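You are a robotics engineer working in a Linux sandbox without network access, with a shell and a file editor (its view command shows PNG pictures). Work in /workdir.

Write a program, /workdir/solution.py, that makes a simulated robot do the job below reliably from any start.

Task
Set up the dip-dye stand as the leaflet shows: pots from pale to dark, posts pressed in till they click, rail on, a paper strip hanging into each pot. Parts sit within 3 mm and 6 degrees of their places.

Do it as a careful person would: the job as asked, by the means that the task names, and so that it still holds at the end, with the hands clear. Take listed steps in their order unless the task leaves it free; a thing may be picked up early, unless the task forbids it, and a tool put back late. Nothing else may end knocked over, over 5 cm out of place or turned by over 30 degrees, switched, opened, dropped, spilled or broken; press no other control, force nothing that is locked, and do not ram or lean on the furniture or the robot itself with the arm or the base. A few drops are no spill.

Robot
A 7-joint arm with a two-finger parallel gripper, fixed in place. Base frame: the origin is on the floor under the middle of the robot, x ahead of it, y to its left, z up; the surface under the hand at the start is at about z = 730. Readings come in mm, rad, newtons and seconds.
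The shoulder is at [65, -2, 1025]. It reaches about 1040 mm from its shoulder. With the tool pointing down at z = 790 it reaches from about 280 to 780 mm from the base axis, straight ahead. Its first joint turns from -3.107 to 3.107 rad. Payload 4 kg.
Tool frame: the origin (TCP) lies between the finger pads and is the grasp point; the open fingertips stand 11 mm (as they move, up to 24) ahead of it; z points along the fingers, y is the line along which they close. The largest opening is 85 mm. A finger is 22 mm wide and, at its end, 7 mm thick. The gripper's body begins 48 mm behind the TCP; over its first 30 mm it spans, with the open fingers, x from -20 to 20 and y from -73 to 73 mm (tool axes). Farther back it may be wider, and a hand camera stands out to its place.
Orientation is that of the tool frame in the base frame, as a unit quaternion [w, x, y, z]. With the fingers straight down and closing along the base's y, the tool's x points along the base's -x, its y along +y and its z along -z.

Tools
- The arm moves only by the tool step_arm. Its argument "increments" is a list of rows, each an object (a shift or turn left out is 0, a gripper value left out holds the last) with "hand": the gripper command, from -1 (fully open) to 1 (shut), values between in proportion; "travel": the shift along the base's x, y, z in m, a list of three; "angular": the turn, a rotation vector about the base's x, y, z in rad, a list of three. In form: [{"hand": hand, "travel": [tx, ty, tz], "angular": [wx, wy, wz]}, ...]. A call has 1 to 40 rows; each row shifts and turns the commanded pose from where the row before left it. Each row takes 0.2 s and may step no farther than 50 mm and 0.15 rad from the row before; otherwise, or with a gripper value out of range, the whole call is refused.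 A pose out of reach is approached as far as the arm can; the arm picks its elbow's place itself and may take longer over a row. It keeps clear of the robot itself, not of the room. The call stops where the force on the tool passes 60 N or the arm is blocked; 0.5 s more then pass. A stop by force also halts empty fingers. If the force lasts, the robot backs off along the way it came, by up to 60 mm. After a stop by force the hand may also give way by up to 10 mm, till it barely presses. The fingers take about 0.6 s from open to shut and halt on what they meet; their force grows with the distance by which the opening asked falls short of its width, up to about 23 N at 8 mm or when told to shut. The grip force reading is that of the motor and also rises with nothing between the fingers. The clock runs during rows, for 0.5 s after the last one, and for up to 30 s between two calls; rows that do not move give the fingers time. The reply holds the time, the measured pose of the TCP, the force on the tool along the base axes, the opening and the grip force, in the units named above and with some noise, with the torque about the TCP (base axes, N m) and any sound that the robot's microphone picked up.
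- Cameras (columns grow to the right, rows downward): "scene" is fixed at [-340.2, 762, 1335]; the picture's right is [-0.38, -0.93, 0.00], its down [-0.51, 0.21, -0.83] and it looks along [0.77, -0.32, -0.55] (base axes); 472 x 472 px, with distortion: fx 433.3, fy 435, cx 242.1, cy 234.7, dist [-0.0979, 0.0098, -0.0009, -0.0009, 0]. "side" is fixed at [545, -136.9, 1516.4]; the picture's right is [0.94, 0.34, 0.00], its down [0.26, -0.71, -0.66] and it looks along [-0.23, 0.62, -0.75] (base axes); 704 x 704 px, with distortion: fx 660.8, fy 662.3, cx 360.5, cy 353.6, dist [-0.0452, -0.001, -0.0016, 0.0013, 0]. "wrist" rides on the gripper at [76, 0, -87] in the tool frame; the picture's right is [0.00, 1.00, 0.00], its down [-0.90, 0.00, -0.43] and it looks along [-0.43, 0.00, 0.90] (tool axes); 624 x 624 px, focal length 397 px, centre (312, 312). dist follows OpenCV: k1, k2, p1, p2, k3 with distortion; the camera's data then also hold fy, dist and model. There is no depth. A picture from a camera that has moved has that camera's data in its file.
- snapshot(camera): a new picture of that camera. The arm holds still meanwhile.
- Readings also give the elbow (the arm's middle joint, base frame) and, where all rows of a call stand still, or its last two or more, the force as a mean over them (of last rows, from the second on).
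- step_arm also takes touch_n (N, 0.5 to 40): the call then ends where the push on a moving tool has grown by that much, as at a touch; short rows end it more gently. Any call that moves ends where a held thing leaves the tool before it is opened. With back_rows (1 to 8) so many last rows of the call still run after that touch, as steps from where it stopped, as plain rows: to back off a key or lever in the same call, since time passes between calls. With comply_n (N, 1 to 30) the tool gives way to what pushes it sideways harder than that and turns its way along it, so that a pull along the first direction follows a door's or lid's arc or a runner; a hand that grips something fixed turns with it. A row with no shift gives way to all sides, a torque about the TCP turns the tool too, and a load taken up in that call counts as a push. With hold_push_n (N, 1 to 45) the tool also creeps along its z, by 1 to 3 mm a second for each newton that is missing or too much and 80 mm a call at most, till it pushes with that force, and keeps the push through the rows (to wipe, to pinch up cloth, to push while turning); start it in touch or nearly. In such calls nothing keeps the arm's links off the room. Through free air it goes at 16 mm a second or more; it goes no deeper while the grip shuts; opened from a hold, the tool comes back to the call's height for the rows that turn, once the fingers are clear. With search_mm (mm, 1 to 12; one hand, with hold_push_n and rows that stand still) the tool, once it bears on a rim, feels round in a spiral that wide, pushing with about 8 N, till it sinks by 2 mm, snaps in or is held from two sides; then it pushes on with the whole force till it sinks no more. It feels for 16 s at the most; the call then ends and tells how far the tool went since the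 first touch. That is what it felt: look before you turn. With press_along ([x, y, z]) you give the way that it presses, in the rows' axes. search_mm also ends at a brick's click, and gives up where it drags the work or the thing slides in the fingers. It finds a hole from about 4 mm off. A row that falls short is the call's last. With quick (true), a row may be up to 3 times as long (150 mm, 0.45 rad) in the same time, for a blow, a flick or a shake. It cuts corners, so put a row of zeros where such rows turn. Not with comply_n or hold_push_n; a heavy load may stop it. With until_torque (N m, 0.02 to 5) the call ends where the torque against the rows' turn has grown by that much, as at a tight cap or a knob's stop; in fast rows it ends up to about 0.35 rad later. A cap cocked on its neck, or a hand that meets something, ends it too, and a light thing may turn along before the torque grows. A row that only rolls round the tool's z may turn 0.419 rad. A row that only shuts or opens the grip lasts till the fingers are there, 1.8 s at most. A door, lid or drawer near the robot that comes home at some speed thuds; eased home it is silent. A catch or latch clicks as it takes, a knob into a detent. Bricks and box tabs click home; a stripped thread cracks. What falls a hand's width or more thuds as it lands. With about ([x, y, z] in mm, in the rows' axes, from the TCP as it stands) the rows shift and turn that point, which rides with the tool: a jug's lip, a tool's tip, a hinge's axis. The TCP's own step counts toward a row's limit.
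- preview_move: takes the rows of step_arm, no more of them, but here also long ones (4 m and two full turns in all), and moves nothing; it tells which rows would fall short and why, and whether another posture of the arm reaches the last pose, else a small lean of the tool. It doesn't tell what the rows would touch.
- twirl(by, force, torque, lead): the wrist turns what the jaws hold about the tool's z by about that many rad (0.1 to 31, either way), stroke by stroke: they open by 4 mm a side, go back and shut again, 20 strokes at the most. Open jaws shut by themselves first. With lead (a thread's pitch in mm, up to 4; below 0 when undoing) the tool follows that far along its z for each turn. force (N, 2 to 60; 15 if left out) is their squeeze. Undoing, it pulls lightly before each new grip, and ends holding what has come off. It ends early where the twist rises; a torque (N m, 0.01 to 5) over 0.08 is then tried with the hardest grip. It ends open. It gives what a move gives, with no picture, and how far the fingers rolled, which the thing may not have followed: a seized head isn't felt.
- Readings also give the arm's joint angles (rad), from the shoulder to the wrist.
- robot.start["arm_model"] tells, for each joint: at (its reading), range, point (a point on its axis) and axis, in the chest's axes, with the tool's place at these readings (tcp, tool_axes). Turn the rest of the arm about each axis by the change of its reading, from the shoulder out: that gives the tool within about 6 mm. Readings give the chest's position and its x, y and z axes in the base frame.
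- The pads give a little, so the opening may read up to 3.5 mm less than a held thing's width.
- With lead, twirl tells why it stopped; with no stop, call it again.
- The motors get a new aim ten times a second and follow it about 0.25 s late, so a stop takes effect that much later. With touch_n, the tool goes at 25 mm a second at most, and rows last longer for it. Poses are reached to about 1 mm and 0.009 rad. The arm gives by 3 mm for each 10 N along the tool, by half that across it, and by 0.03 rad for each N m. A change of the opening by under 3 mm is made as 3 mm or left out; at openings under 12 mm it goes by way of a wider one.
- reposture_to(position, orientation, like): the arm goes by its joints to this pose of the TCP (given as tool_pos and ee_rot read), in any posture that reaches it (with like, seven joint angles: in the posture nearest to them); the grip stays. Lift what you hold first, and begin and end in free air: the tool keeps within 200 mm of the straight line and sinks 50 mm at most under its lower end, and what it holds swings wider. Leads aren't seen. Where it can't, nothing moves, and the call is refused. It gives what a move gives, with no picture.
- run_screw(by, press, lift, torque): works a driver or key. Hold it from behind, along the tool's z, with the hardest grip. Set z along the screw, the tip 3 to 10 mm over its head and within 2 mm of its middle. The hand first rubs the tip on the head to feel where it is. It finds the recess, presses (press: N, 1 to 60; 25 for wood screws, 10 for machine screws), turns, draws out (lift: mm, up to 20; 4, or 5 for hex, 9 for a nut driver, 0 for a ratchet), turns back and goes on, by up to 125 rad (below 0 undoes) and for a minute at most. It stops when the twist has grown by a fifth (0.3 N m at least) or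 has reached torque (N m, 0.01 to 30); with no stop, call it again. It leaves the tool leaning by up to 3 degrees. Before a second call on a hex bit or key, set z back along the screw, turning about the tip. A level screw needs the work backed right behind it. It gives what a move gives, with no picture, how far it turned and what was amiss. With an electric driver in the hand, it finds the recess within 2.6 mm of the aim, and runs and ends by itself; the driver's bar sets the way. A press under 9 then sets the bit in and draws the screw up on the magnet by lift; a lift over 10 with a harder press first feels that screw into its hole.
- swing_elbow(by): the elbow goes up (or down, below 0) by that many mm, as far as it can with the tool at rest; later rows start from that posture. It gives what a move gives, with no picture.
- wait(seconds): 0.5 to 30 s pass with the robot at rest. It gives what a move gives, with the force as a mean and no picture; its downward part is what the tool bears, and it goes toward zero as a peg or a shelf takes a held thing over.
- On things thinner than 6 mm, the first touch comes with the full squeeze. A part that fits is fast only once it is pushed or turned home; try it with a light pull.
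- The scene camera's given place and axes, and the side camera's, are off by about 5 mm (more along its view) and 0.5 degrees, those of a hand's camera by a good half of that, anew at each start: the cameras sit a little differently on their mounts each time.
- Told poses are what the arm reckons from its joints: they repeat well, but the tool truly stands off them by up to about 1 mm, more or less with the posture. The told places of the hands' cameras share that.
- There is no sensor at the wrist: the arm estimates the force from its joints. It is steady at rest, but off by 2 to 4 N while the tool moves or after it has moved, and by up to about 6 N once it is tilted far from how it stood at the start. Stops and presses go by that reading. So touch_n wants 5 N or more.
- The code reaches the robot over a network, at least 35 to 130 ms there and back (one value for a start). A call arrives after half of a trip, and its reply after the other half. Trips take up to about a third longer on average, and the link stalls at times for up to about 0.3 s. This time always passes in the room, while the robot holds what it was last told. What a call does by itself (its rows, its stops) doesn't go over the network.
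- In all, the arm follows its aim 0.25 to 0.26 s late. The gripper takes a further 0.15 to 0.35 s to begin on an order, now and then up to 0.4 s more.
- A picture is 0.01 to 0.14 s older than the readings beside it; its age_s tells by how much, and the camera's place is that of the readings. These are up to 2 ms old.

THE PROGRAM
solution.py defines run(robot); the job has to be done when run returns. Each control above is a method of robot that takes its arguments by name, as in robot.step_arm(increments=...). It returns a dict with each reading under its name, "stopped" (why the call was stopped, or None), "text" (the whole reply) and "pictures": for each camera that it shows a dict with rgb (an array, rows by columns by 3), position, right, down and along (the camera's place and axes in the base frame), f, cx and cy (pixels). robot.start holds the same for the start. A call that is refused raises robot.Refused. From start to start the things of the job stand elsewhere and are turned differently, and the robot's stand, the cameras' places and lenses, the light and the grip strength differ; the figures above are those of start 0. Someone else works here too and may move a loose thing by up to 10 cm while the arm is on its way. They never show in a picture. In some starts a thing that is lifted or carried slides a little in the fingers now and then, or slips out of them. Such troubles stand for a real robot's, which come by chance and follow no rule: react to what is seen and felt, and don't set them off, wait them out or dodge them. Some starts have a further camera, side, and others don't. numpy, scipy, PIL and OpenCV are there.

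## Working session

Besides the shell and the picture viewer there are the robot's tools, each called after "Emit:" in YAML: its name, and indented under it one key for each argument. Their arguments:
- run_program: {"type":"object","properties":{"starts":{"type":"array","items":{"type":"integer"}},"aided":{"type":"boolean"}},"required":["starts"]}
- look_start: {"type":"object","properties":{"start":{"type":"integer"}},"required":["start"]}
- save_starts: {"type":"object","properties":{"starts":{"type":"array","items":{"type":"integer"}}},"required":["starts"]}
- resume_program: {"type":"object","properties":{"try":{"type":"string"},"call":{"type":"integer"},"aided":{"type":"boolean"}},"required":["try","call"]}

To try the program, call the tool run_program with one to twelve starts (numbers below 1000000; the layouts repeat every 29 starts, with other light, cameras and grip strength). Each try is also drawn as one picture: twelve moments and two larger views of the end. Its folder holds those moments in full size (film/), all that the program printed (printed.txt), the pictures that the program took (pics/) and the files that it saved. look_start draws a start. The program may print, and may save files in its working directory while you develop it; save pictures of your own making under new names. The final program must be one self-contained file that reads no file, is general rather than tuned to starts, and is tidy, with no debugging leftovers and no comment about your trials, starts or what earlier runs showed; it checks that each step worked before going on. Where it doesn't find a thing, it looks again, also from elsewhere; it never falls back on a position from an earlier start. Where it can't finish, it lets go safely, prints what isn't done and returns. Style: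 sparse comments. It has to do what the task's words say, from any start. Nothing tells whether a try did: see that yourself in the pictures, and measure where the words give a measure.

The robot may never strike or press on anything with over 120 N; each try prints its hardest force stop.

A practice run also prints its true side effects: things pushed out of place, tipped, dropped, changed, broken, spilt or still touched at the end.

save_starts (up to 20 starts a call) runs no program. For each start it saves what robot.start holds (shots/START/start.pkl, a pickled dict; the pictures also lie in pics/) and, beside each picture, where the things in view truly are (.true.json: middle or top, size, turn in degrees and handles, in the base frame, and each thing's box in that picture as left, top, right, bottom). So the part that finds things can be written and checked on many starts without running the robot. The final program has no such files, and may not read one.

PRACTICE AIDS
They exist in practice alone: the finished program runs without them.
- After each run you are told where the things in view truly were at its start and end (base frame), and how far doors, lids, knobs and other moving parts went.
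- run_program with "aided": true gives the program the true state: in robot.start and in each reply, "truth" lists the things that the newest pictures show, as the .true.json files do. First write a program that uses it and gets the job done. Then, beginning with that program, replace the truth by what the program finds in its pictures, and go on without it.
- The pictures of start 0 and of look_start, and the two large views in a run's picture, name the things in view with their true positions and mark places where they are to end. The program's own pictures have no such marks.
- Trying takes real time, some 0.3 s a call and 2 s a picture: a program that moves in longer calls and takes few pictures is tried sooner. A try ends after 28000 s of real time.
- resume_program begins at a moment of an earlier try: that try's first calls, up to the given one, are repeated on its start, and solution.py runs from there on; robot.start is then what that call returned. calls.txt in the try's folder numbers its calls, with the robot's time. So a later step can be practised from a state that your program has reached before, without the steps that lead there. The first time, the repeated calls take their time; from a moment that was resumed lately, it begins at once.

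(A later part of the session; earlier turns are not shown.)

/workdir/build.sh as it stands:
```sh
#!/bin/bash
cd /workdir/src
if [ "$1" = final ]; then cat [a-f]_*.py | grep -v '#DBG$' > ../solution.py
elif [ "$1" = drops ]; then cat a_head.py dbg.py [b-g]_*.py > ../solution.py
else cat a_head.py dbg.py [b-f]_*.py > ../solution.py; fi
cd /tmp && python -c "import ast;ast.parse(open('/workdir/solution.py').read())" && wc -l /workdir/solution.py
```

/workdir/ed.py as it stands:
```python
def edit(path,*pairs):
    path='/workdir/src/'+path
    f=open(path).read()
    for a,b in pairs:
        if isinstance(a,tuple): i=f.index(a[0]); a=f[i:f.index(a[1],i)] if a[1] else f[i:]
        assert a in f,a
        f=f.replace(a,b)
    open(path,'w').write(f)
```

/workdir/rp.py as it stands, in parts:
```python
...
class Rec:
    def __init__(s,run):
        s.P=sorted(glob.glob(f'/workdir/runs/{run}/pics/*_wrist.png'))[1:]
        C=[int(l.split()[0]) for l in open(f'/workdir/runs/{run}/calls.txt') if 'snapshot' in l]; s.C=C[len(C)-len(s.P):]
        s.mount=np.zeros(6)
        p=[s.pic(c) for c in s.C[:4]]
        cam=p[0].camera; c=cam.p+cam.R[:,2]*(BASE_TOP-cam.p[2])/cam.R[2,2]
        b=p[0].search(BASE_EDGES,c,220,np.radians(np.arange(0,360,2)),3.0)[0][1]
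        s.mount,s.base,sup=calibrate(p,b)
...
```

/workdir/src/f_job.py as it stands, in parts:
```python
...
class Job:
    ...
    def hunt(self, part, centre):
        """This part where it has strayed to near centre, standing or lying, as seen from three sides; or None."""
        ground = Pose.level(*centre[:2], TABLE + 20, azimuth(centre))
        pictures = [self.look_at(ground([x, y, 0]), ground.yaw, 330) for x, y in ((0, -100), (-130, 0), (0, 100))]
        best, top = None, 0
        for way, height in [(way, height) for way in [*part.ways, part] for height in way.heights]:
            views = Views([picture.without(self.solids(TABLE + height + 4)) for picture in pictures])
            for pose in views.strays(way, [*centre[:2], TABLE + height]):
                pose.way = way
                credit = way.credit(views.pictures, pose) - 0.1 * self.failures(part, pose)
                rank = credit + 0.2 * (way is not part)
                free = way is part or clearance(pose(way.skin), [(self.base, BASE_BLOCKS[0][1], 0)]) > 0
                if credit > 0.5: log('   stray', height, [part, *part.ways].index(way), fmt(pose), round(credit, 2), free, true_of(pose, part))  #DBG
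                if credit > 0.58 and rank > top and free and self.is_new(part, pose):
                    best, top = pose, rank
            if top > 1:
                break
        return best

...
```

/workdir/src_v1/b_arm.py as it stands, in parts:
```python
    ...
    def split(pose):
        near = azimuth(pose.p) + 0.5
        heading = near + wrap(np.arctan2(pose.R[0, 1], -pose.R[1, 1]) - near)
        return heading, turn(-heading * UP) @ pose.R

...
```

View /workdir/pics/v1.png

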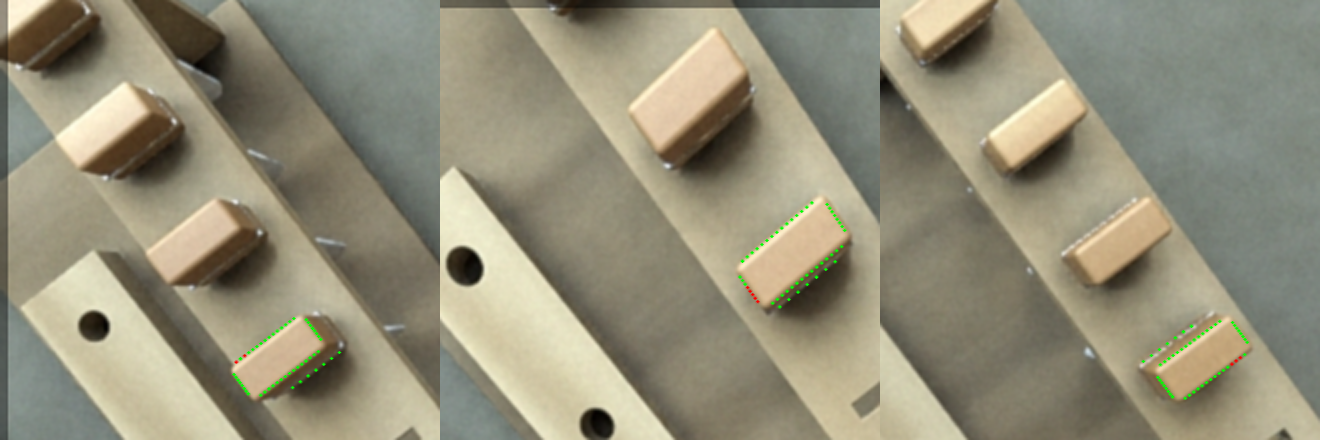

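```bash
cd /workdir && cp solution.py solution_24of24.py && python - <<'EOF'
from ed import edit
edit('f_job.py',
("rank = credit + 0.2 * (way is not part)","rank = (credit - 0.58) * (1 if way is part else 2)"),
("if credit > 0.58 and rank > top and free","if rank > top and free"),
("if top > 1:","if top > 0.44:"))
EOF
./build.sh final; diff solution.py solution_24of24.py; python rp.py | tail -1; sed -n '/    def hunt/,/    def waiting/p' solution.py
```

```text
1278 /workdir/solution.py
977c977
<                 rank = (credit - 0.58) * (1 if way is part else 2)
---
>                 rank = credit + 0.2 * (way is not part)
979c979
<                 if rank > top and free and self.is_new(part, pose):
---
>                 if credit > 0.58 and rank > top and free and self.is_new(part, pose):
981c981
<             if top > 0.44:
---
>             if top > 1:
BEST [546.  119.9 849.5] yaw 50.4 tilt 3.5 seen 1.00 sup 0.96 <__main__.Strip object at 0x7f088c06aad0>
    def hunt(self, part, centre):
        """This part where it has strayed to near centre, standing or lying, as seen from three sides; or None."""
        ground = Pose.level(*centre[:2], TABLE + 20, azimuth(centre))
        pictures = [self.look_at(ground([x, y, 0]), ground.yaw, 330) for x, y in ((0, -100), (-130, 0), (0, 100))]
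        best, top = None, 0
        for way, height in [(way, height) for way in [*part.ways, part] for height in way.heights]:
            views = Views([picture.without(self.solids(TABLE + height + 4)) for picture in pictures])
            for pose in views.strays(way, [*centre[:2], TABLE + height]):
                pose.way = way
                credit = way.credit(views.pictures, pose) - 0.1 * self.failures(part, pose)
                rank = (credit - 0.58) * (1 if way is part else 2)
                free = way is part or clearance(pose(way.skin), [(self.base, BASE_BLOCKS[0][1], 0)]) > 0
                if rank > top and free and self.is_new(part, pose):
                    best, top = pose, rank
            if top > 0.44:
                break
        return best

    def waiting(self, part):
```

Emit:
run_program:
  starts: [136,137,138,139,140,141,142,143,144,145,146,147]

```text
start 136: the program ran to its end; ended at 414 s after 256 calls; force stops 0; side effects: none; picture: runs/028_start136/film.png
truly, at the start (base frame, mm): dip stand base middle [241.0, 502.0, 743.0], turned -43.0 degrees; cream dye pot middle [127.0, 750.0, 762.0], turned -47.0 degrees; yellow dye pot middle [-37.0, 720.0, 762.0], turned -47.0 degrees; orange dye pot middle [25.0, 654.0, 762.0], turned -47.0 degrees; red dye pot middle [66.0, 816.0, 762.0], turned -47.0 degrees; brown dye pot middle [45.0, 735.0, 762.0], turned -47.0 degrees; slotted rail middle [351.0, 569.0, 736.0], turned -34.0 degrees; paper strip middle [465.0, 204.0, 796.0], turned -46.0 degrees; paper strip middle [496.0, 233.0, 796.0], turned -46.0 degrees; paper strip middle [526.0, 262.0, 796.0], turned -46.0 degrees; paper strip middle [557.0, 291.0, 796.0], turned -46.0 degrees; paper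 strip middle [587.0, 320.0, 796.0], turned -46.0 degrees; rail post middle [437.0, 305.0, 799.0], turned -46.0 degrees; rail post middle [487.0, 353.0, 799.0], turned -46.0 degrees; dye tray middle [45.0, 735.0, 736.0], turned -47.0 degrees
truly, at the end (base frame, mm): dip stand base middle [241.0, 502.0, 743.0], turned -43.0 degrees; cream dye pot middle [159.0, 579.0, 774.0], turned -5.0 degrees; yellow dye pot middle [200.0, 541.0, 774.0], turned -8.0 degrees; orange dye pot middle [240.0, 502.0, 774.0], turned -3.0 degrees; red dye pot middle [281.0, 464.0, 774.0], turned 1.0 degrees; brown dye pot middle [322.0, 425.0, 774.0], turned -1.0 degrees; slotted rail middle [241.0, 503.0, 847.0], turned -44.0 degrees; paper strip middle [161.0, 581.0, 819.0], turned -44.0 degrees; paper strip middle [201.0, 541.0, 819.0], turned -44.0 degrees; paper strip middle [241.0, 503.0, 819.0], turned -44.0 degrees; paper strip middle [281.0, 464.0, 819.0], turned -43.0 degrees; paper strip middle [322.0, 425.0, 819.0], turned -44.0 degrees; rail post middle [123.0, 614.0, 802.0], turned -38.0 degrees; rail post middle [358.0, 391.0, 802.0], turned -38.0 degrees; dip stand leaflet middle [493.0, 694.0, 863.0], turned -51.0 degrees; dye tray middle [45.0, 735.0, 736.0], turned -47.0 degrees
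The stand is set up.

start 137: the program ran to its end; ended at 292 s after 192 calls; force stops 0; side effects: none; picture: runs/028_start137/film.png
truly, at the start (base frame, mm): dip stand base middle [410.0, 413.0, 743.0], turned -37.0 degrees; cream dye pot middle [276.0, 679.0, 762.0], turned -40.0 degrees; yellow dye pot middle [117.0, 628.0, 762.0], turned -40.0 degrees; orange dye pot middle [187.0, 571.0, 762.0], turned -40.0 degrees; red dye pot middle [207.0, 736.0, 762.0], turned -40.0 degrees; brown dye pot middle [197.0, 653.0, 762.0], turned -40.0 degrees; slotted rail middle [477.0, 499.0, 736.0], turned -47.0 degrees; paper strip middle [609.0, 135.0, 796.0], turned -45.0 degrees; paper strip middle [639.0, 165.0, 796.0], turned -45.0 degrees; paper strip middle [668.0, 194.0, 796.0], turned -45.0 degrees; paper strip middle [698.0, 224.0, 796.0], turned -45.0 degrees; paper strip middle [728.0, 254.0, 796.0], turned -45.0 degrees; rail post middle [578.0, 235.0, 799.0], turned -45.0 degrees; rail post middle [627.0, 285.0, 799.0], turned -45.0 degrees; strip holder middle [636.0, 226.0, 780.0], turned -45.0 degrees
truly, at the end (base frame, mm): dip stand base middle [410.0, 413.0, 743.0], turned -37.0 degrees; cream dye pot middle [309.0, 451.0, 778.0], turned 2.0 degrees; yellow dye pot middle [117.0, 628.0, 762.0], turned -40.0 degrees; orange dye pot middle [187.0, 571.0, 762.0], turned -40.0 degrees; red dye pot middle [207.0, 736.0, 762.0], turned -40.0 degrees; brown dye pot middle [197.0, 653.0, 762.0], turned -40.0 degrees; slotted rail middle [477.0, 499.0, 736.0], turned -47.0 degrees; paper strip middle [609.0, 135.0, 796.0], turned -45.0 degrees; paper strip middle [639.0, 165.0, 796.0], turned -45.0 degrees; paper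 strip middle [668.0, 194.0, 796.0], turned -45.0 degrees; paper strip middle [698.0, 224.0, 796.0], turned -45.0 degrees; paper strip middle [728.0, 254.0, 796.0], turned -45.0 degrees; rail post middle [578.0, 235.0, 799.0], turned -45.0 degrees; rail post middle [627.0, 285.0, 799.0], turned -45.0 degrees; strip holder middle [636.0, 226.0, 780.0], turned -45.0 degrees
Stopped: it was not found
Not done: the cream pot, the yellow pot, the orange pot, the red pot, the brown pot, the left post, the right post, the rail, strip 1, strip 2, strip 3, strip 4, strip 5

start 138: the program ran to its end; ended at 427 s after 266 calls; force stops 0; side effects: none; picture: runs/028_start138/film.png
truly, at the start (base frame, mm): dip stand base middle [260.0, 451.0, 743.0], turned -36.0 degrees; cream dye pot middle [135.0, 713.0, 762.0], turned -43.0 degrees; yellow dye pot middle [-26.0, 670.0, 762.0], turned -43.0 degrees; orange dye pot middle [40.0, 610.0, 762.0], turned -43.0 degrees; red dye pot middle [68.0, 774.0, 762.0], turned -43.0 degrees; brown dye pot middle [54.0, 692.0, 762.0], turned -43.0 degrees; slotted rail middle [346.0, 516.0, 736.0], turned -45.0 degrees; paper strip middle [468.0, 124.0, 796.0], turned -45.0 degrees; paper strip middle [497.0, 153.0, 796.0], turned -45.0 degrees; paper strip middle [527.0, 183.0, 796.0], turned -45.0 degrees; paper strip middle [557.0, 213.0, 796.0], turned -45.0 degrees; paper strip middle [587.0, 242.0, 796.0], turned -45.0 degrees; rail post middle [437.0, 224.0, 799.0], turned -45.0 degrees; rail post middle [486.0, 274.0, 799.0], turned -45.0 degrees; strip holder middle [495.0, 215.0, 780.0], turned -45.0 degrees
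truly, at the end (base frame, mm): dip stand base middle [260.0, 451.0, 743.0], turned -36.0 degrees; cream dye pot middle [170.0, 518.0, 774.0], turned 16.0 degrees; yellow dye pot middle [215.0, 485.0, 774.0], turned 4.0 degrees; orange dye pot middle [261.0, 451.0, 774.0], turned 9.0 degrees; red dye pot middle [306.0, 418.0, 774.0], turned 9.0 degrees; brown dye pot middle [351.0, 385.0, 774.0], turned 10.0 degrees; slotted rail middle [260.0, 451.0, 847.0], turned -37.0 degrees; paper strip middle [170.0, 518.0, 819.0], turned -37.0 degrees; paper strip middle [215.0, 485.0, 819.0], turned -36.0 degrees; paper strip middle [259.0, 452.0, 819.0], turned -37.0 degrees; paper strip middle [304.0, 418.0, 819.0], turned -37.0 degrees; paper strip middle [349.0, 385.0, 819.0], turned -36.0 degrees; rail post middle [129.0, 547.0, 802.0], turned -24.0 degrees; rail post middle [391.0, 355.0, 802.0], turned -25.0 degrees; dip stand leaflet middle [470.0, 626.0, 863.0], turned -49.0 degrees; strip holder middle [493.0, 217.0, 780.0], turned -45.0 degrees
The stand is set up.

start 139: the program ran to its end; ended at 388 s after 257 calls; force stops 0; side effects: none; picture: runs/028_start139/film.png
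truly, at the start (base frame, mm): dip stand base middle [292.0, 524.0, 743.0], turned -54.0 degrees; cream dye pot middle [167.0, 782.0, 762.0], turned -53.0 degrees; yellow dye pot middle [1.0, 770.0, 762.0], turned -53.0 degrees; orange dye pot middle [55.0, 698.0, 762.0], turned -53.0 degrees; red dye pot middle [113.0, 854.0, 762.0], turned -53.0 degrees; brown dye pot middle [84.0, 776.0, 762.0], turned -53.0 degrees; slotted rail middle [402.0, 603.0, 736.0], turned -37.0 degrees; paper strip middle [499.0, 235.0, 796.0], turned -43.0 degrees; paper strip middle [528.0, 266.0, 796.0], turned -43.0 degrees; paper strip middle [557.0, 296.0, 796.0], turned -43.0 degrees; paper strip middle [586.0, 327.0, 796.0], turned -43.0 degrees; paper strip middle [614.0, 357.0, 796.0], turned -43.0 degrees; rail post middle [465.0, 335.0, 799.0], turned -43.0 degrees; rail post middle [513.0, 385.0, 799.0], turned -43.0 degrees; strip holder middle [524.0, 327.0, 780.0], turned -43.0 degrees
truly, at the end (base frame, mm): dip stand base middle [292.0, 524.0, 743.0], turned -54.0 degrees; cream dye pot middle [227.0, 615.0, 774.0], turned -9.0 degrees; yellow dye pot middle [260.0, 570.0, 774.0], turned -16.0 degrees; orange dye pot middle [292.0, 524.0, 774.0], turned -17.0 degrees; red dye pot middle [325.0, 479.0, 774.0], turned -13.0 degrees; brown dye pot middle [358.0, 433.0, 774.0], turned -15.0 degrees; slotted rail middle [292.0, 524.0, 847.0], turned -54.0 degrees; paper strip middle [228.0, 615.0, 819.0], turned -54.0 degrees; paper strip middle [260.0, 569.0, 819.0], turned -54.0 degrees; paper strip middle [293.0, 523.0, 819.0], turned -54.0 degrees; paper strip middle [325.0, 479.0, 819.0], turned -54.0 degrees; paper strip middle [357.0, 432.0, 819.0], turned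 -54.0 degrees; rail post middle [197.0, 656.0, 802.0], turned -44.0 degrees; rail post middle [387.0, 393.0, 802.0], turned -47.0 degrees; dip stand leaflet middle [509.0, 757.0, 863.0], turned -43.0 degrees; strip holder middle [524.0, 327.0, 780.0], turned -43.0 degrees
The stand is set up.

start 140: the program ran to its end; ended at 412 s after 269 calls; force stops 0; side effects: none; picture: runs/028_start140/film.png
truly, at the start (base frame, mm): dip stand base middle [444.0, 396.0, 743.0], turned -50.0 degrees; cream dye pot middle [302.0, 659.0, 762.0], turned -47.0 degrees; yellow dye pot middle [139.0, 628.0, 762.0], turned -47.0 degrees; orange dye pot middle [200.0, 563.0, 762.0], turned -47.0 degrees; red dye pot middle [240.0, 725.0, 762.0], turned -47.0 degrees; brown dye pot middle [220.0, 644.0, 762.0], turned -47.0 degrees; slotted rail middle [515.0, 493.0, 736.0], turned -46.0 degrees; paper strip middle [628.0, 98.0, 796.0], turned -49.0 degrees; paper strip middle [659.0, 125.0, 796.0], turned -49.0 degrees; paper strip middle [691.0, 153.0, 796.0], turned -49.0 degrees; paper strip middle [723.0, 180.0, 796.0], turned -49.0 degrees; paper strip middle [754.0, 208.0, 796.0], turned -49.0 degrees; rail post middle [603.0, 200.0, 799.0], turned -49.0 degrees; rail post middle [656.0, 246.0, 799.0], turned -49.0 degrees; dye tray middle [220.0, 644.0, 736.0], turned -47.0 degrees
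truly, at the end (base frame, mm): dip stand base middle [444.0, 396.0, 743.0], turned -50.0 degrees; cream dye pot middle [372.0, 481.0, 774.0], turned 14.0 degrees; yellow dye pot middle [409.0, 439.0, 774.0], turned 0.0 degrees; orange dye pot middle [444.0, 396.0, 774.0], turned 8.0 degrees; red dye pot middle [480.0, 352.0, 774.0], turned 8.0 degrees; brown dye pot middle [516.0, 310.0, 774.0], turned 8.0 degrees; slotted rail middle [443.0, 396.0, 847.0], turned -50.0 degrees; paper strip middle [370.0, 482.0, 819.0], turned -50.0 degrees; paper strip middle [406.0, 439.0, 819.0], turned -50.0 degrees; paper strip middle [442.0, 396.0, 819.0], turned -50.0 degrees; paper strip middle [479.0, 353.0, 819.0], turned -50.0 degrees; paper strip middle [514.0, 310.0, 819.0], turned -50.0 degrees; rail post middle [340.0, 520.0, 802.0], turned -29.0 degrees; rail post middle [548.0, 272.0, 802.0], turned -31.0 degrees; dip stand leaflet middle [640.0, 598.0, 863.0], turned -49.0 degrees; strip holder middle [661.0, 186.0, 780.0], turned -49.0 degrees
The stand is set up.

start 141: the program ran to its end; ended at 441 s after 257 calls; force stops 0; side effects: none; picture: runs/028_start141/film.png
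truly, at the start (base frame, mm): dip stand base middle [429.0, 442.0, 743.0], turned -43.0 degrees; cream dye pot middle [308.0, 725.0, 762.0], turned -45.0 degrees; yellow dye pot middle [145.0, 689.0, 762.0], turned -45.0 degrees; orange dye pot middle [209.0, 626.0, 762.0], turned -45.0 degrees; red dye pot middle [244.0, 788.0, 762.0], turned -45.0 degrees; brown dye pot middle [226.0, 707.0, 762.0], turned -45.0 degrees; slotted rail middle [526.0, 530.0, 736.0], turned -48.0 degrees; paper strip middle [630.0, 175.0, 796.0], turned -51.0 degrees; paper strip middle [663.0, 201.0, 796.0], turned -51.0 degrees; paper strip middle [695.0, 227.0, 796.0], turned -51.0 degrees; paper strip middle [728.0, 254.0, 796.0], turned -51.0 degrees; paper strip middle [761.0, 280.0, 796.0], turned -51.0 degrees; rail post middle [610.0, 278.0, 799.0], turned -51.0 degrees; rail post middle [664.0, 322.0, 799.0], turned -51.0 degrees; dye tray middle [226.0, 707.0, 736.0], turned -45.0 degrees
truly, at the end (base frame, mm): dip stand base middle [429.0, 442.0, 743.0], turned -43.0 degrees; cream dye pot middle [348.0, 519.0, 774.0], turned -32.0 degrees; yellow dye pot middle [388.0, 480.0, 774.0], turned 9.0 degrees; orange dye pot middle [429.0, 442.0, 774.0], turned 18.0 degrees; red dye pot middle [470.0, 404.0, 774.0], turned 15.0 degrees; brown dye pot middle [512.0, 365.0, 774.0], turned 15.0 degrees; slotted rail middle [429.0, 442.0, 847.0], turned -43.0 degrees; paper strip middle [347.0, 519.0, 819.0], turned -43.0 degrees; paper strip middle [388.0, 481.0, 819.0], turned -43.0 degrees; paper strip middle [429.0, 442.0, 819.0], turned -42.0 degrees; paper strip middle [470.0, 405.0, 819.0], turned -43.0 degrees; paper strip middle [511.0, 366.0, 819.0], turned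 -43.0 degrees; rail post middle [311.0, 552.0, 802.0], turned -31.0 degrees; rail post middle [548.0, 331.0, 802.0], turned -32.0 degrees; dip stand leaflet middle [625.0, 694.0, 863.0], turned -40.0 degrees; strip holder middle [666.0, 263.0, 780.0], turned -51.0 degrees
The stand is set up.

start 142: the program ran to its end; ended at 439 s after 270 calls; force stops 0; side effects: none; picture: runs/028_start142/film.png
truly, at the start (base frame, mm): dip stand base middle [433.0, 390.0, 743.0], turned -44.0 degrees; cream dye pot middle [302.0, 645.0, 762.0], turned -48.0 degrees; yellow dye pot middle [138.0, 619.0, 762.0], turned -48.0 degrees; orange dye pot middle [198.0, 552.0, 762.0], turned -48.0 degrees; red dye pot middle [242.0, 712.0, 762.0], turned -48.0 degrees; brown dye pot middle [220.0, 632.0, 762.0], turned -48.0 degrees; slotted rail middle [531.0, 456.0, 736.0], turned -41.0 degrees; paper strip middle [636.0, 101.0, 796.0], turned -47.0 degrees; paper strip middle [666.0, 129.0, 796.0], turned -47.0 degrees; paper strip middle [697.0, 158.0, 796.0], turned -47.0 degrees; paper strip middle [728.0, 187.0, 796.0], turned -47.0 degrees; paper strip middle [758.0, 215.0, 796.0], turned -47.0 degrees; rail post middle [608.0, 202.0, 799.0], turned -47.0 degrees; rail post middle [659.0, 250.0, 799.0], turned -47.0 degrees; strip holder middle [666.0, 191.0, 780.0], turned -47.0 degrees
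truly, at the end (base frame, mm): dip stand base middle [433.0, 390.0, 743.0], turned -44.0 degrees; cream dye pot middle [353.0, 468.0, 774.0], turned 18.0 degrees; yellow dye pot middle [392.0, 428.0, 774.0], turned 4.0 degrees; orange dye pot middle [433.0, 389.0, 774.0], turned 12.0 degrees; red dye pot middle [473.0, 351.0, 774.0], turned 8.0 degrees; brown dye pot middle [513.0, 312.0, 774.0], turned 11.0 degrees; slotted rail middle [433.0, 391.0, 847.0], turned -44.0 degrees; paper strip middle [353.0, 470.0, 819.0], turned -46.0 degrees; paper strip middle [393.0, 430.0, 819.0], turned -44.0 degrees; paper strip middle [433.0, 391.0, 819.0], turned -44.0 degrees; paper strip middle [473.0, 351.0, 819.0], turned -44.0 degrees; paper strip middle [512.0, 312.0, 819.0], turned -44.0 degrees; rail post middle [317.0, 503.0, 802.0], turned -21.0 degrees; rail post middle [549.0, 277.0, 802.0], turned -24.0 degrees; dip stand leaflet middle [680.0, 615.0, 863.0], turned -57.0 degrees; strip holder middle [666.0, 190.0, 780.0], turned -47.0 degrees
The stand is set up.

start 143: the program ran to its end; ended at 758 s after 299 calls; force stops 0; side effects: none; picture: runs/028_start143/film.png
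truly, at the start (base frame, mm): dip stand base middle [372.0, 354.0, 743.0], turned -25.0 degrees; cream dye pot middle [261.0, 618.0, 762.0], turned -45.0 degrees; yellow dye pot middle [98.0, 583.0, 762.0], turned -45.0 degrees; orange dye pot middle [162.0, 519.0, 762.0], turned -45.0 degrees; red dye pot middle [197.0, 682.0, 762.0], turned -45.0 degrees; brown dye pot middle [180.0, 601.0, 762.0], turned -45.0 degrees; slotted rail middle [492.0, 432.0, 736.0], turned -46.0 degrees; paper strip middle [602.0, 59.0, 796.0], turned -52.0 degrees; paper strip middle [635.0, 85.0, 796.0], turned -52.0 degrees; paper strip middle [668.0, 111.0, 796.0], turned -52.0 degrees; paper strip middle [701.0, 137.0, 796.0], turned -52.0 degrees; paper strip middle [734.0, 163.0, 796.0], turned -52.0 degrees; rail post middle [583.0, 162.0, 799.0], turned -52.0 degrees; rail post middle [638.0, 205.0, 799.0], turned -52.0 degrees; strip holder middle [640.0, 146.0, 780.0], turned -52.0 degrees
truly, at the end (base frame, mm): dip stand base middle [372.0, 354.0, 743.0], turned -25.0 degrees; cream dye pot middle [271.0, 402.0, 774.0], turned 98.0 degrees; yellow dye pot middle [321.0, 377.0, 774.0], turned 23.0 degrees; orange dye pot middle [371.0, 354.0, 774.0], turned 30.0 degrees; red dye pot middle [422.0, 329.0, 774.0], turned 41.0 degrees; brown dye pot middle [472.0, 305.0, 774.0], turned 31.0 degrees; slotted rail middle [372.0, 353.0, 847.0], turned -26.0 degrees; paper strip middle [602.0, 58.0, 796.0], turned -52.0 degrees; paper strip middle [272.0, 401.0, 819.0], turned -26.0 degrees; paper strip middle [321.0, 377.0, 819.0], turned -25.0 degrees; paper strip middle [373.0, 353.0, 819.0], turned -25.0 degrees; paper strip middle [423.0, 329.0, 819.0], turned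 -26.0 degrees; rail post middle [226.0, 423.0, 802.0], turned -5.0 degrees; rail post middle [518.0, 284.0, 802.0], turned -7.0 degrees; strip holder middle [640.0, 145.0, 780.0], turned -52.0 degrees; dip stand leaflet middle [629.0, 582.0, 863.0], turned -45.0 degrees
Stopped: it was not found
Not done: strip 5

start 144: the program ran to its end; ended at 392 s after 250 calls; force stops 0; side effects: none; picture: runs/028_start144/film.png
truly, at the start (base frame, mm): dip stand base middle [455.0, 429.0, 743.0], turned -44.0 degrees; cream dye pot middle [351.0, 689.0, 762.0], turned -48.0 degrees; yellow dye pot middle [186.0, 663.0, 762.0], turned -48.0 degrees; orange dye pot middle [246.0, 596.0, 762.0], turned -48.0 degrees; red dye pot middle [291.0, 756.0, 762.0], turned -48.0 degrees; brown dye pot middle [269.0, 676.0, 762.0], turned -48.0 degrees; slotted rail middle [544.0, 492.0, 736.0], turned -38.0 degrees; paper strip middle [667.0, 131.0, 796.0], turned -53.0 degrees; paper strip middle [701.0, 156.0, 796.0], turned -53.0 degrees; paper strip middle [734.0, 181.0, 796.0], turned -53.0 degrees; paper strip middle [768.0, 206.0, 796.0], turned -53.0 degrees; paper strip middle [801.0, 231.0, 796.0], turned -53.0 degrees; rail post middle [651.0, 235.0, 799.0], turned -53.0 degrees; rail post middle [707.0, 277.0, 799.0], turned -53.0 degrees; dye tray middle [269.0, 676.0, 736.0], turned -48.0 degrees
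truly, at the end (base frame, mm): dip stand base middle [455.0, 429.0, 743.0], turned -44.0 degrees; cream dye pot middle [375.0, 507.0, 774.0], turned 20.0 degrees; yellow dye pot middle [415.0, 468.0, 774.0], turned 8.0 degrees; orange dye pot middle [455.0, 429.0, 774.0], turned 14.0 degrees; red dye pot middle [495.0, 390.0, 774.0], turned 14.0 degrees; brown dye pot middle [534.0, 351.0, 774.0], turned 14.0 degrees; slotted rail middle [455.0, 429.0, 847.0], turned -45.0 degrees; paper strip middle [374.0, 507.0, 819.0], turned -44.0 degrees; paper strip middle [415.0, 468.0, 819.0], turned -44.0 degrees; paper strip middle [454.0, 430.0, 819.0], turned -45.0 degrees; paper strip middle [493.0, 390.0, 819.0], turned -44.0 degrees; paper strip middle [534.0, 351.0, 819.0], turned -44.0 degrees; rail post middle [339.0, 542.0, 802.0], turned -30.0 degrees; rail post middle [571.0, 316.0, 802.0], turned -31.0 degrees; dip stand leaflet middle [694.0, 648.0, 863.0], turned -43.0 degrees; dye tray middle [269.0, 676.0, 736.0], turned -48.0 degrees
The stand is set up.

start 145: the program ran to its end; ended at 400 s after 241 calls; force stops 0; side effects: none; picture: runs/028_start145/film.png
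truly, at the start (base frame, mm): dip stand base middle [351.0, 461.0, 743.0], turned -42.0 degrees; cream dye pot middle [234.0, 708.0, 762.0], turned -46.0 degrees; yellow dye pot middle [70.0, 676.0, 762.0], turned -46.0 degrees; orange dye pot middle [132.0, 611.0, 762.0], turned -46.0 degrees; red dye pot middle [171.0, 773.0, 762.0], turned -46.0 degrees; brown dye pot middle [152.0, 692.0, 762.0], turned -46.0 degrees; slotted rail middle [437.0, 555.0, 736.0], turned -48.0 degrees; paper strip middle [577.0, 168.0, 796.0], turned -43.0 degrees; paper strip middle [606.0, 199.0, 796.0], turned -43.0 degrees; paper strip middle [634.0, 230.0, 796.0], turned -43.0 degrees; paper strip middle [663.0, 260.0, 796.0], turned -43.0 degrees; paper strip middle [692.0, 291.0, 796.0], turned -43.0 degrees; rail post middle [543.0, 267.0, 799.0], turned -43.0 degrees; rail post middle [590.0, 319.0, 799.0], turned -43.0 degrees; dye tray middle [152.0, 692.0, 736.0], turned -46.0 degrees
truly, at the end (base frame, mm): dip stand base middle [351.0, 461.0, 743.0], turned -42.0 degrees; cream dye pot middle [268.0, 536.0, 774.0], turned 26.0 degrees; yellow dye pot middle [309.0, 499.0, 774.0], turned 3.0 degrees; orange dye pot middle [351.0, 462.0, 774.0], turned 9.0 degrees; red dye pot middle [393.0, 424.0, 774.0], turned 10.0 degrees; brown dye pot middle [435.0, 387.0, 774.0], turned 10.0 degrees; slotted rail middle [351.0, 462.0, 847.0], turned -42.0 degrees; paper strip middle [268.0, 536.0, 819.0], turned -42.0 degrees; paper strip middle [309.0, 500.0, 819.0], turned -42.0 degrees; paper strip middle [351.0, 462.0, 819.0], turned -41.0 degrees; paper strip middle [393.0, 425.0, 819.0], turned -42.0 degrees; paper strip middle [434.0, 388.0, 819.0], turned -41.0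 degrees; rail post middle [230.0, 569.0, 802.0], turned -24.0 degrees; rail post middle [472.0, 354.0, 802.0], turned -26.0 degrees; dip stand leaflet middle [577.0, 711.0, 863.0], turned -51.0 degrees; strip holder middle [601.0, 261.0, 780.0], turned -43.0 degrees
The stand is set up.

start 146: the program ran to its end; ended at 407 s after 264 calls; force stops 0; side effects: none; picture: runs/028_start146/film.png
truly, at the start (base frame, mm): dip stand base middle [354.0, 354.0, 743.0], turned -42.0 degrees; cream dye pot middle [198.0, 613.0, 762.0], turned -51.0 degrees; yellow dye pot middle [33.0, 594.0, 762.0], turned -51.0 degrees; orange dye pot middle [90.0, 524.0, 762.0], turned -51.0 degrees; red dye pot middle [141.0, 683.0, 762.0], turned -51.0 degrees; brown dye pot middle [115.0, 604.0, 762.0], turned -51.0 degrees; slotted rail middle [424.0, 421.0, 736.0], turned -44.0 degrees; paper strip middle [540.0, 67.0, 796.0], turned -59.0 degrees; paper strip middle [576.0, 89.0, 796.0], turned -59.0 degrees; paper strip middle [612.0, 110.0, 796.0], turned -59.0 degrees; paper strip middle [648.0, 132.0, 796.0], turned -59.0 degrees; paper strip middle [684.0, 154.0, 796.0], turned -59.0 degrees; rail post middle [534.0, 172.0, 799.0], turned -59.0 degrees; rail post middle [594.0, 208.0, 799.0], turned -59.0 degrees; dip stand leaflet middle [539.0, 589.0, 863.0], turned -44.0 degrees
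truly, at the end (base frame, mm): dip stand base middle [354.0, 354.0, 743.0], turned -42.0 degrees; cream dye pot middle [271.0, 429.0, 774.0], turned 20.0 degrees; yellow dye pot middle [312.0, 392.0, 774.0], turned 0.0 degrees; orange dye pot middle [354.0, 354.0, 774.0], turned 1.0 degrees; red dye pot middle [396.0, 318.0, 774.0], turned 3.0 degrees; brown dye pot middle [438.0, 280.0, 774.0], turned 3.0 degrees; slotted rail middle [354.0, 355.0, 847.0], turned -42.0 degrees; paper strip middle [269.0, 429.0, 819.0], turned -42.0 degrees; paper strip middle [312.0, 391.0, 819.0], turned -42.0 degrees; paper strip middle [353.0, 355.0, 819.0], turned -42.0 degrees; paper strip middle [395.0, 318.0, 819.0], turned -41.0 degrees; paper strip middle [436.0, 281.0, 819.0], turned -42.0 degrees; rail post middle [233.0, 462.0, 802.0], turned -31.0 degrees; rail post middle [475.0, 247.0, 802.0], turned -32.0 degrees; dip stand leaflet middle [539.0, 589.0, 863.0], turned -44.0 degrees; strip holder middle [589.0, 150.0, 780.0], turned -59.0 degrees
The stand is set up.

start 147: the program ran to its end; ended at 400 s after 246 calls; force stops 0; side effects: none; picture: runs/028_start147/film.png
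truly, at the start (base frame, mm): dip stand base middle [246.0, 508.0, 743.0], turned -49.0 degrees; cream dye pot middle [116.0, 750.0, 762.0], turned -49.0 degrees; yellow dye pot middle [-49.0, 725.0, 762.0], turned -49.0 degrees; orange dye pot middle [11.0, 658.0, 762.0], turned -49.0 degrees; red dye pot middle [57.0, 818.0, 762.0], turned -49.0 degrees; brown dye pot middle [34.0, 738.0, 762.0], turned -49.0 degrees; slotted rail middle [355.0, 565.0, 736.0], turned -51.0 degrees; paper strip middle [456.0, 204.0, 796.0], turned -56.0 degrees; paper strip middle [491.0, 228.0, 796.0], turned -56.0 degrees; paper strip middle [526.0, 252.0, 796.0], turned -56.0 degrees; paper strip middle [560.0, 276.0, 796.0], turned -56.0 degrees; paper strip middle [595.0, 299.0, 796.0], turned -56.0 degrees; rail post middle [444.0, 309.0, 799.0], turned -56.0 degrees; rail post middle [502.0, 348.0, 799.0], turned -56.0 degrees; strip holder middle [500.0, 289.0, 780.0], turned -56.0 degrees; dip stand leaflet middle [448.0, 725.0, 863.0], turned -54.0 degrees
truly, at the end (base frame, mm): dip stand base middle [246.0, 508.0, 743.0], turned -49.0 degrees; cream dye pot middle [173.0, 593.0, 774.0], turned 14.0 degrees; yellow dye pot middle [210.0, 551.0, 774.0], turned -16.0 degrees; orange dye pot middle [247.0, 508.0, 774.0], turned -12.0 degrees; red dye pot middle [283.0, 466.0, 774.0], turned -7.0 degrees; brown dye pot middle [319.0, 424.0, 774.0], turned -9.0 degrees; slotted rail middle [246.0, 509.0, 847.0], turned -49.0 degrees; paper strip middle [173.0, 594.0, 819.0], turned -50.0 degrees; paper strip middle [209.0, 551.0, 819.0], turned -49.0 degrees; paper strip middle [246.0, 509.0, 819.0], turned -49.0 degrees; paper strip middle [282.0, 466.0, 819.0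], turned -49.0 degrees; paper strip middle [318.0, 424.0, 819.0], turned -49.0 degrees; rail post middle [140.0, 631.0, 802.0], turned -54.0 degrees; rail post middle [351.0, 385.0, 802.0], turned -54.0 degrees; dip stand leaflet middle [448.0, 725.0, 863.0], turned -54.0 degrees; dye tray middle [34.0, 738.0, 736.0], turned -49.0 degrees
The stand is set up.
```

```bash
cd /workdir && cat > cs.py <<'EOF'
# usage: cs.py cols size run:lo:hi ... ; contact sheet of a final build's wrist pictures by call number
import glob,cv2,sys,numpy as np
cols,sz=int(sys.argv[1]),int(sys.argv[2]); ims=[]
for a in sys.argv[3:]:
    r,lo,hi=a.split(':')
    P=sorted(glob.glob(f'runs/{r}/pics/*_wrist.png'))[1:]
    C=[int(l.split()[0]) for l in open(f'runs/{r}/calls.txt') if 'snapshot' in l]; C=C[len(C)-len(P):]
    for p,c in zip(P,C):
        if int(lo)<=c<=int(hi):
            im=cv2.resize(cv2.imread(p),(sz,sz),interpolation=cv2.INTER_AREA); cv2.putText(im,f'{r[9:]} {c}',(2,12),0,0.45,(0,255,255),1); ims.append(im)
while len(ims)%cols: ims.append(ims[0]*0)
cv2.imwrite('pics/v1.png',np.vstack([np.hstack(ims[i:i+cols]) for i in range(0,len(ims),cols)]))
EOF
sed -n '12,60p' runs/028_start137/calls.txt | awk '{printf "%s:%s%s ", $1, $2, substr($4,1,2)}'; python cs.py 5 300 028_start137:12:52
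```

```text
12:29.6st 13:29.6sn 14:32.2st 15:32.3sn 16:35.6st 17:35.6sn 18:37.5st 19:38.5st 20:43.4st 21:43.5sn 22:46.1st 23:47.9st 24:49.0st 25:50.5st 26:50.5sn 27:53.7st 28:53.8sn 29:55.2st 30:55.2sn 31:56.8st 32:56.9sn 33:59.5st 34:59.5sn 35:62.1st 36:62.1sn 37:64.7st 38:64.7sn 39:68.6st 40:68.7sn 41:72.1st 42:72.2sn 43:74.9st 44:75.0sn 45:78.1st 46:78.1sn 47:80.8st 48:80.9sn 49:85.2st 50:85.3sn 51:88.1st 52:88.1sn 53:89.3st 54:92.3st 55:92.4sn 56:95.6st 57:95.7sn 58:97.8st 59:97.8sn 60:99.2st 
```

View /workdir/pics/v1.png

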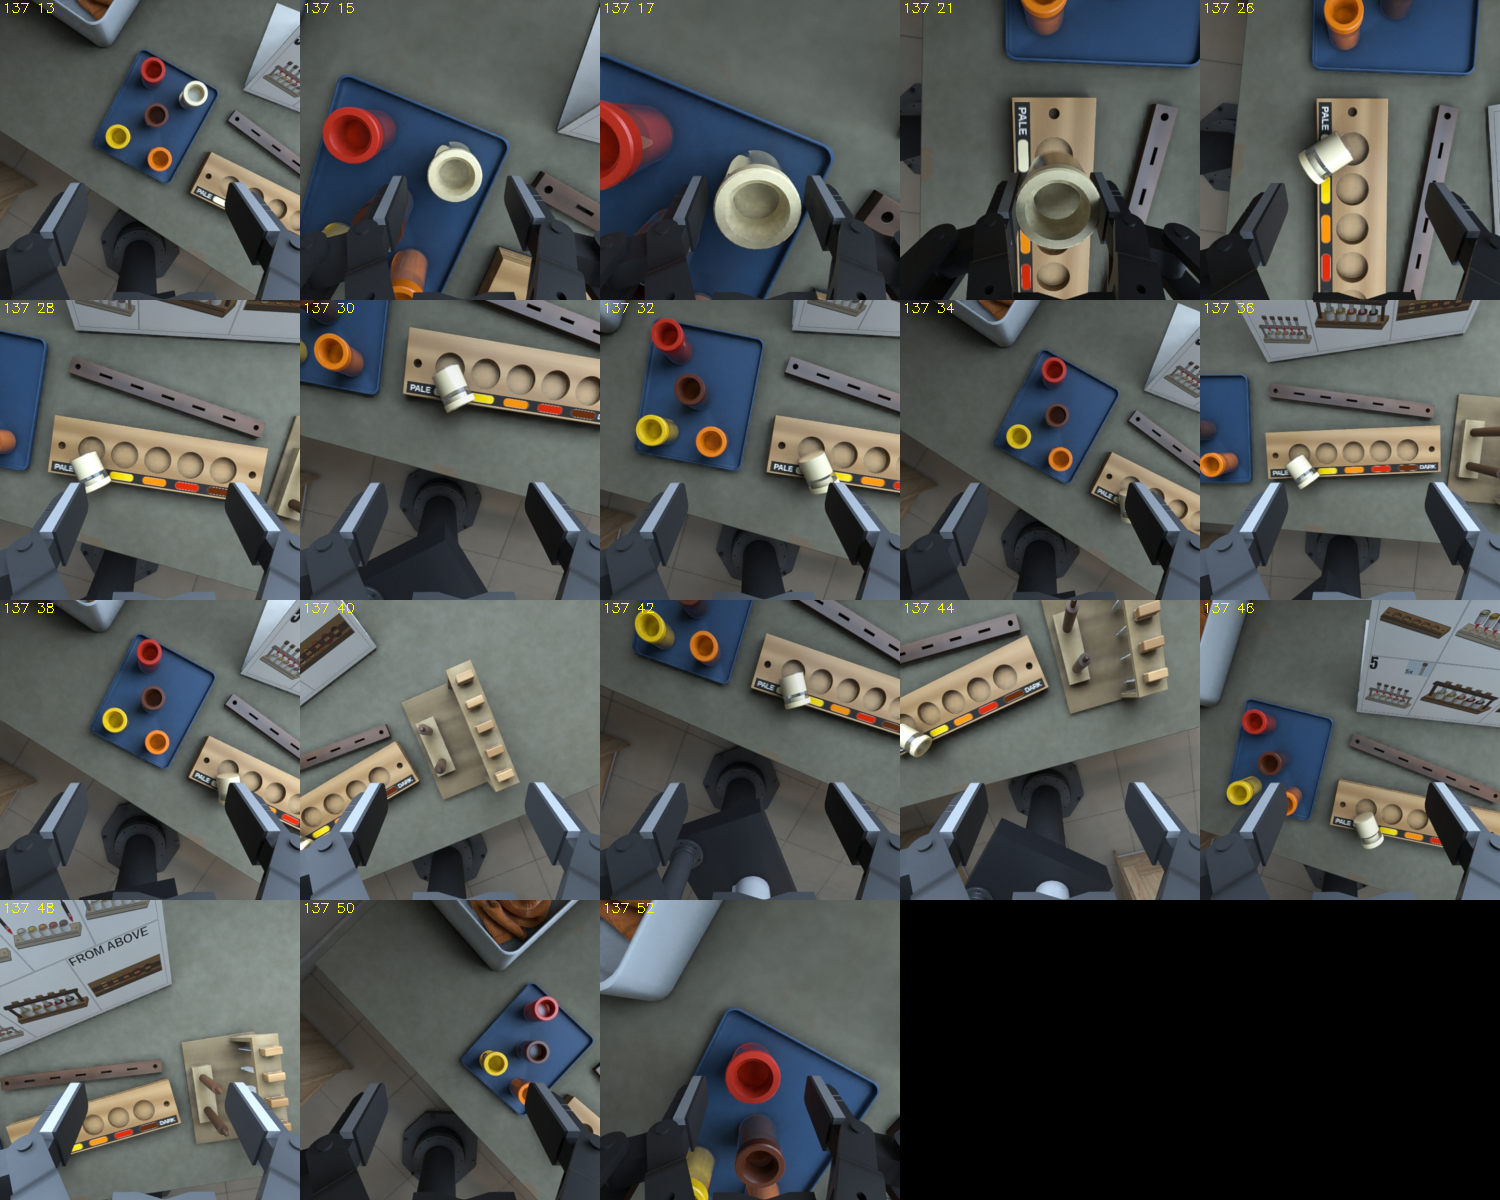

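```bash
cd /workdir && python - <<'EOF'
L=[l.split() for l in open('runs/028_start143/calls.txt')]
print(' '.join(f"{l[0]}:{float(l[1]):.0f}{l[3][:2]}" for l in L[150:240]))
EOF
python cs.py 7 215 028_start143:160:245
```

```text
151:278st 152:279sn 153:282st 154:282sn 155:283st 156:284st 157:285st 158:288st 159:289sn 160:290st 161:290sn 162:291st 163:292st 164:296st 165:298st 166:299st 167:299sn 168:305st 169:305sn 170:308st 171:308sn 172:311st 173:311sn 174:313st 175:315st 176:319st 177:319sn 178:320st 179:321st 180:322st 181:329st 182:329st 183:331st 184:332st 185:332sn 186:336st 187:336sn 188:340st 189:340sn 190:342st 191:344st 192:348st 193:348sn 194:349st 195:350st 196:351st 197:357st 198:358st 199:359st 200:360st 201:362st 202:362sn 203:365st 204:365sn 205:368st 206:368sn 207:369st 208:371st 209:373st 210:376st 211:376sn 212:378st 213:378st 214:379st 215:380st 216:381st 217:387st 218:388st 219:389st 220:390st 221:391sn 222:394st 223:394sn 224:397st 225:397sn 226:398st 227:400st 228:402st 229:405st 230:405sn 231:406st 232:407st 233:408st 234:409st 235:410st 236:416st 237:417st 238:417st 239:418st 240:419st
```

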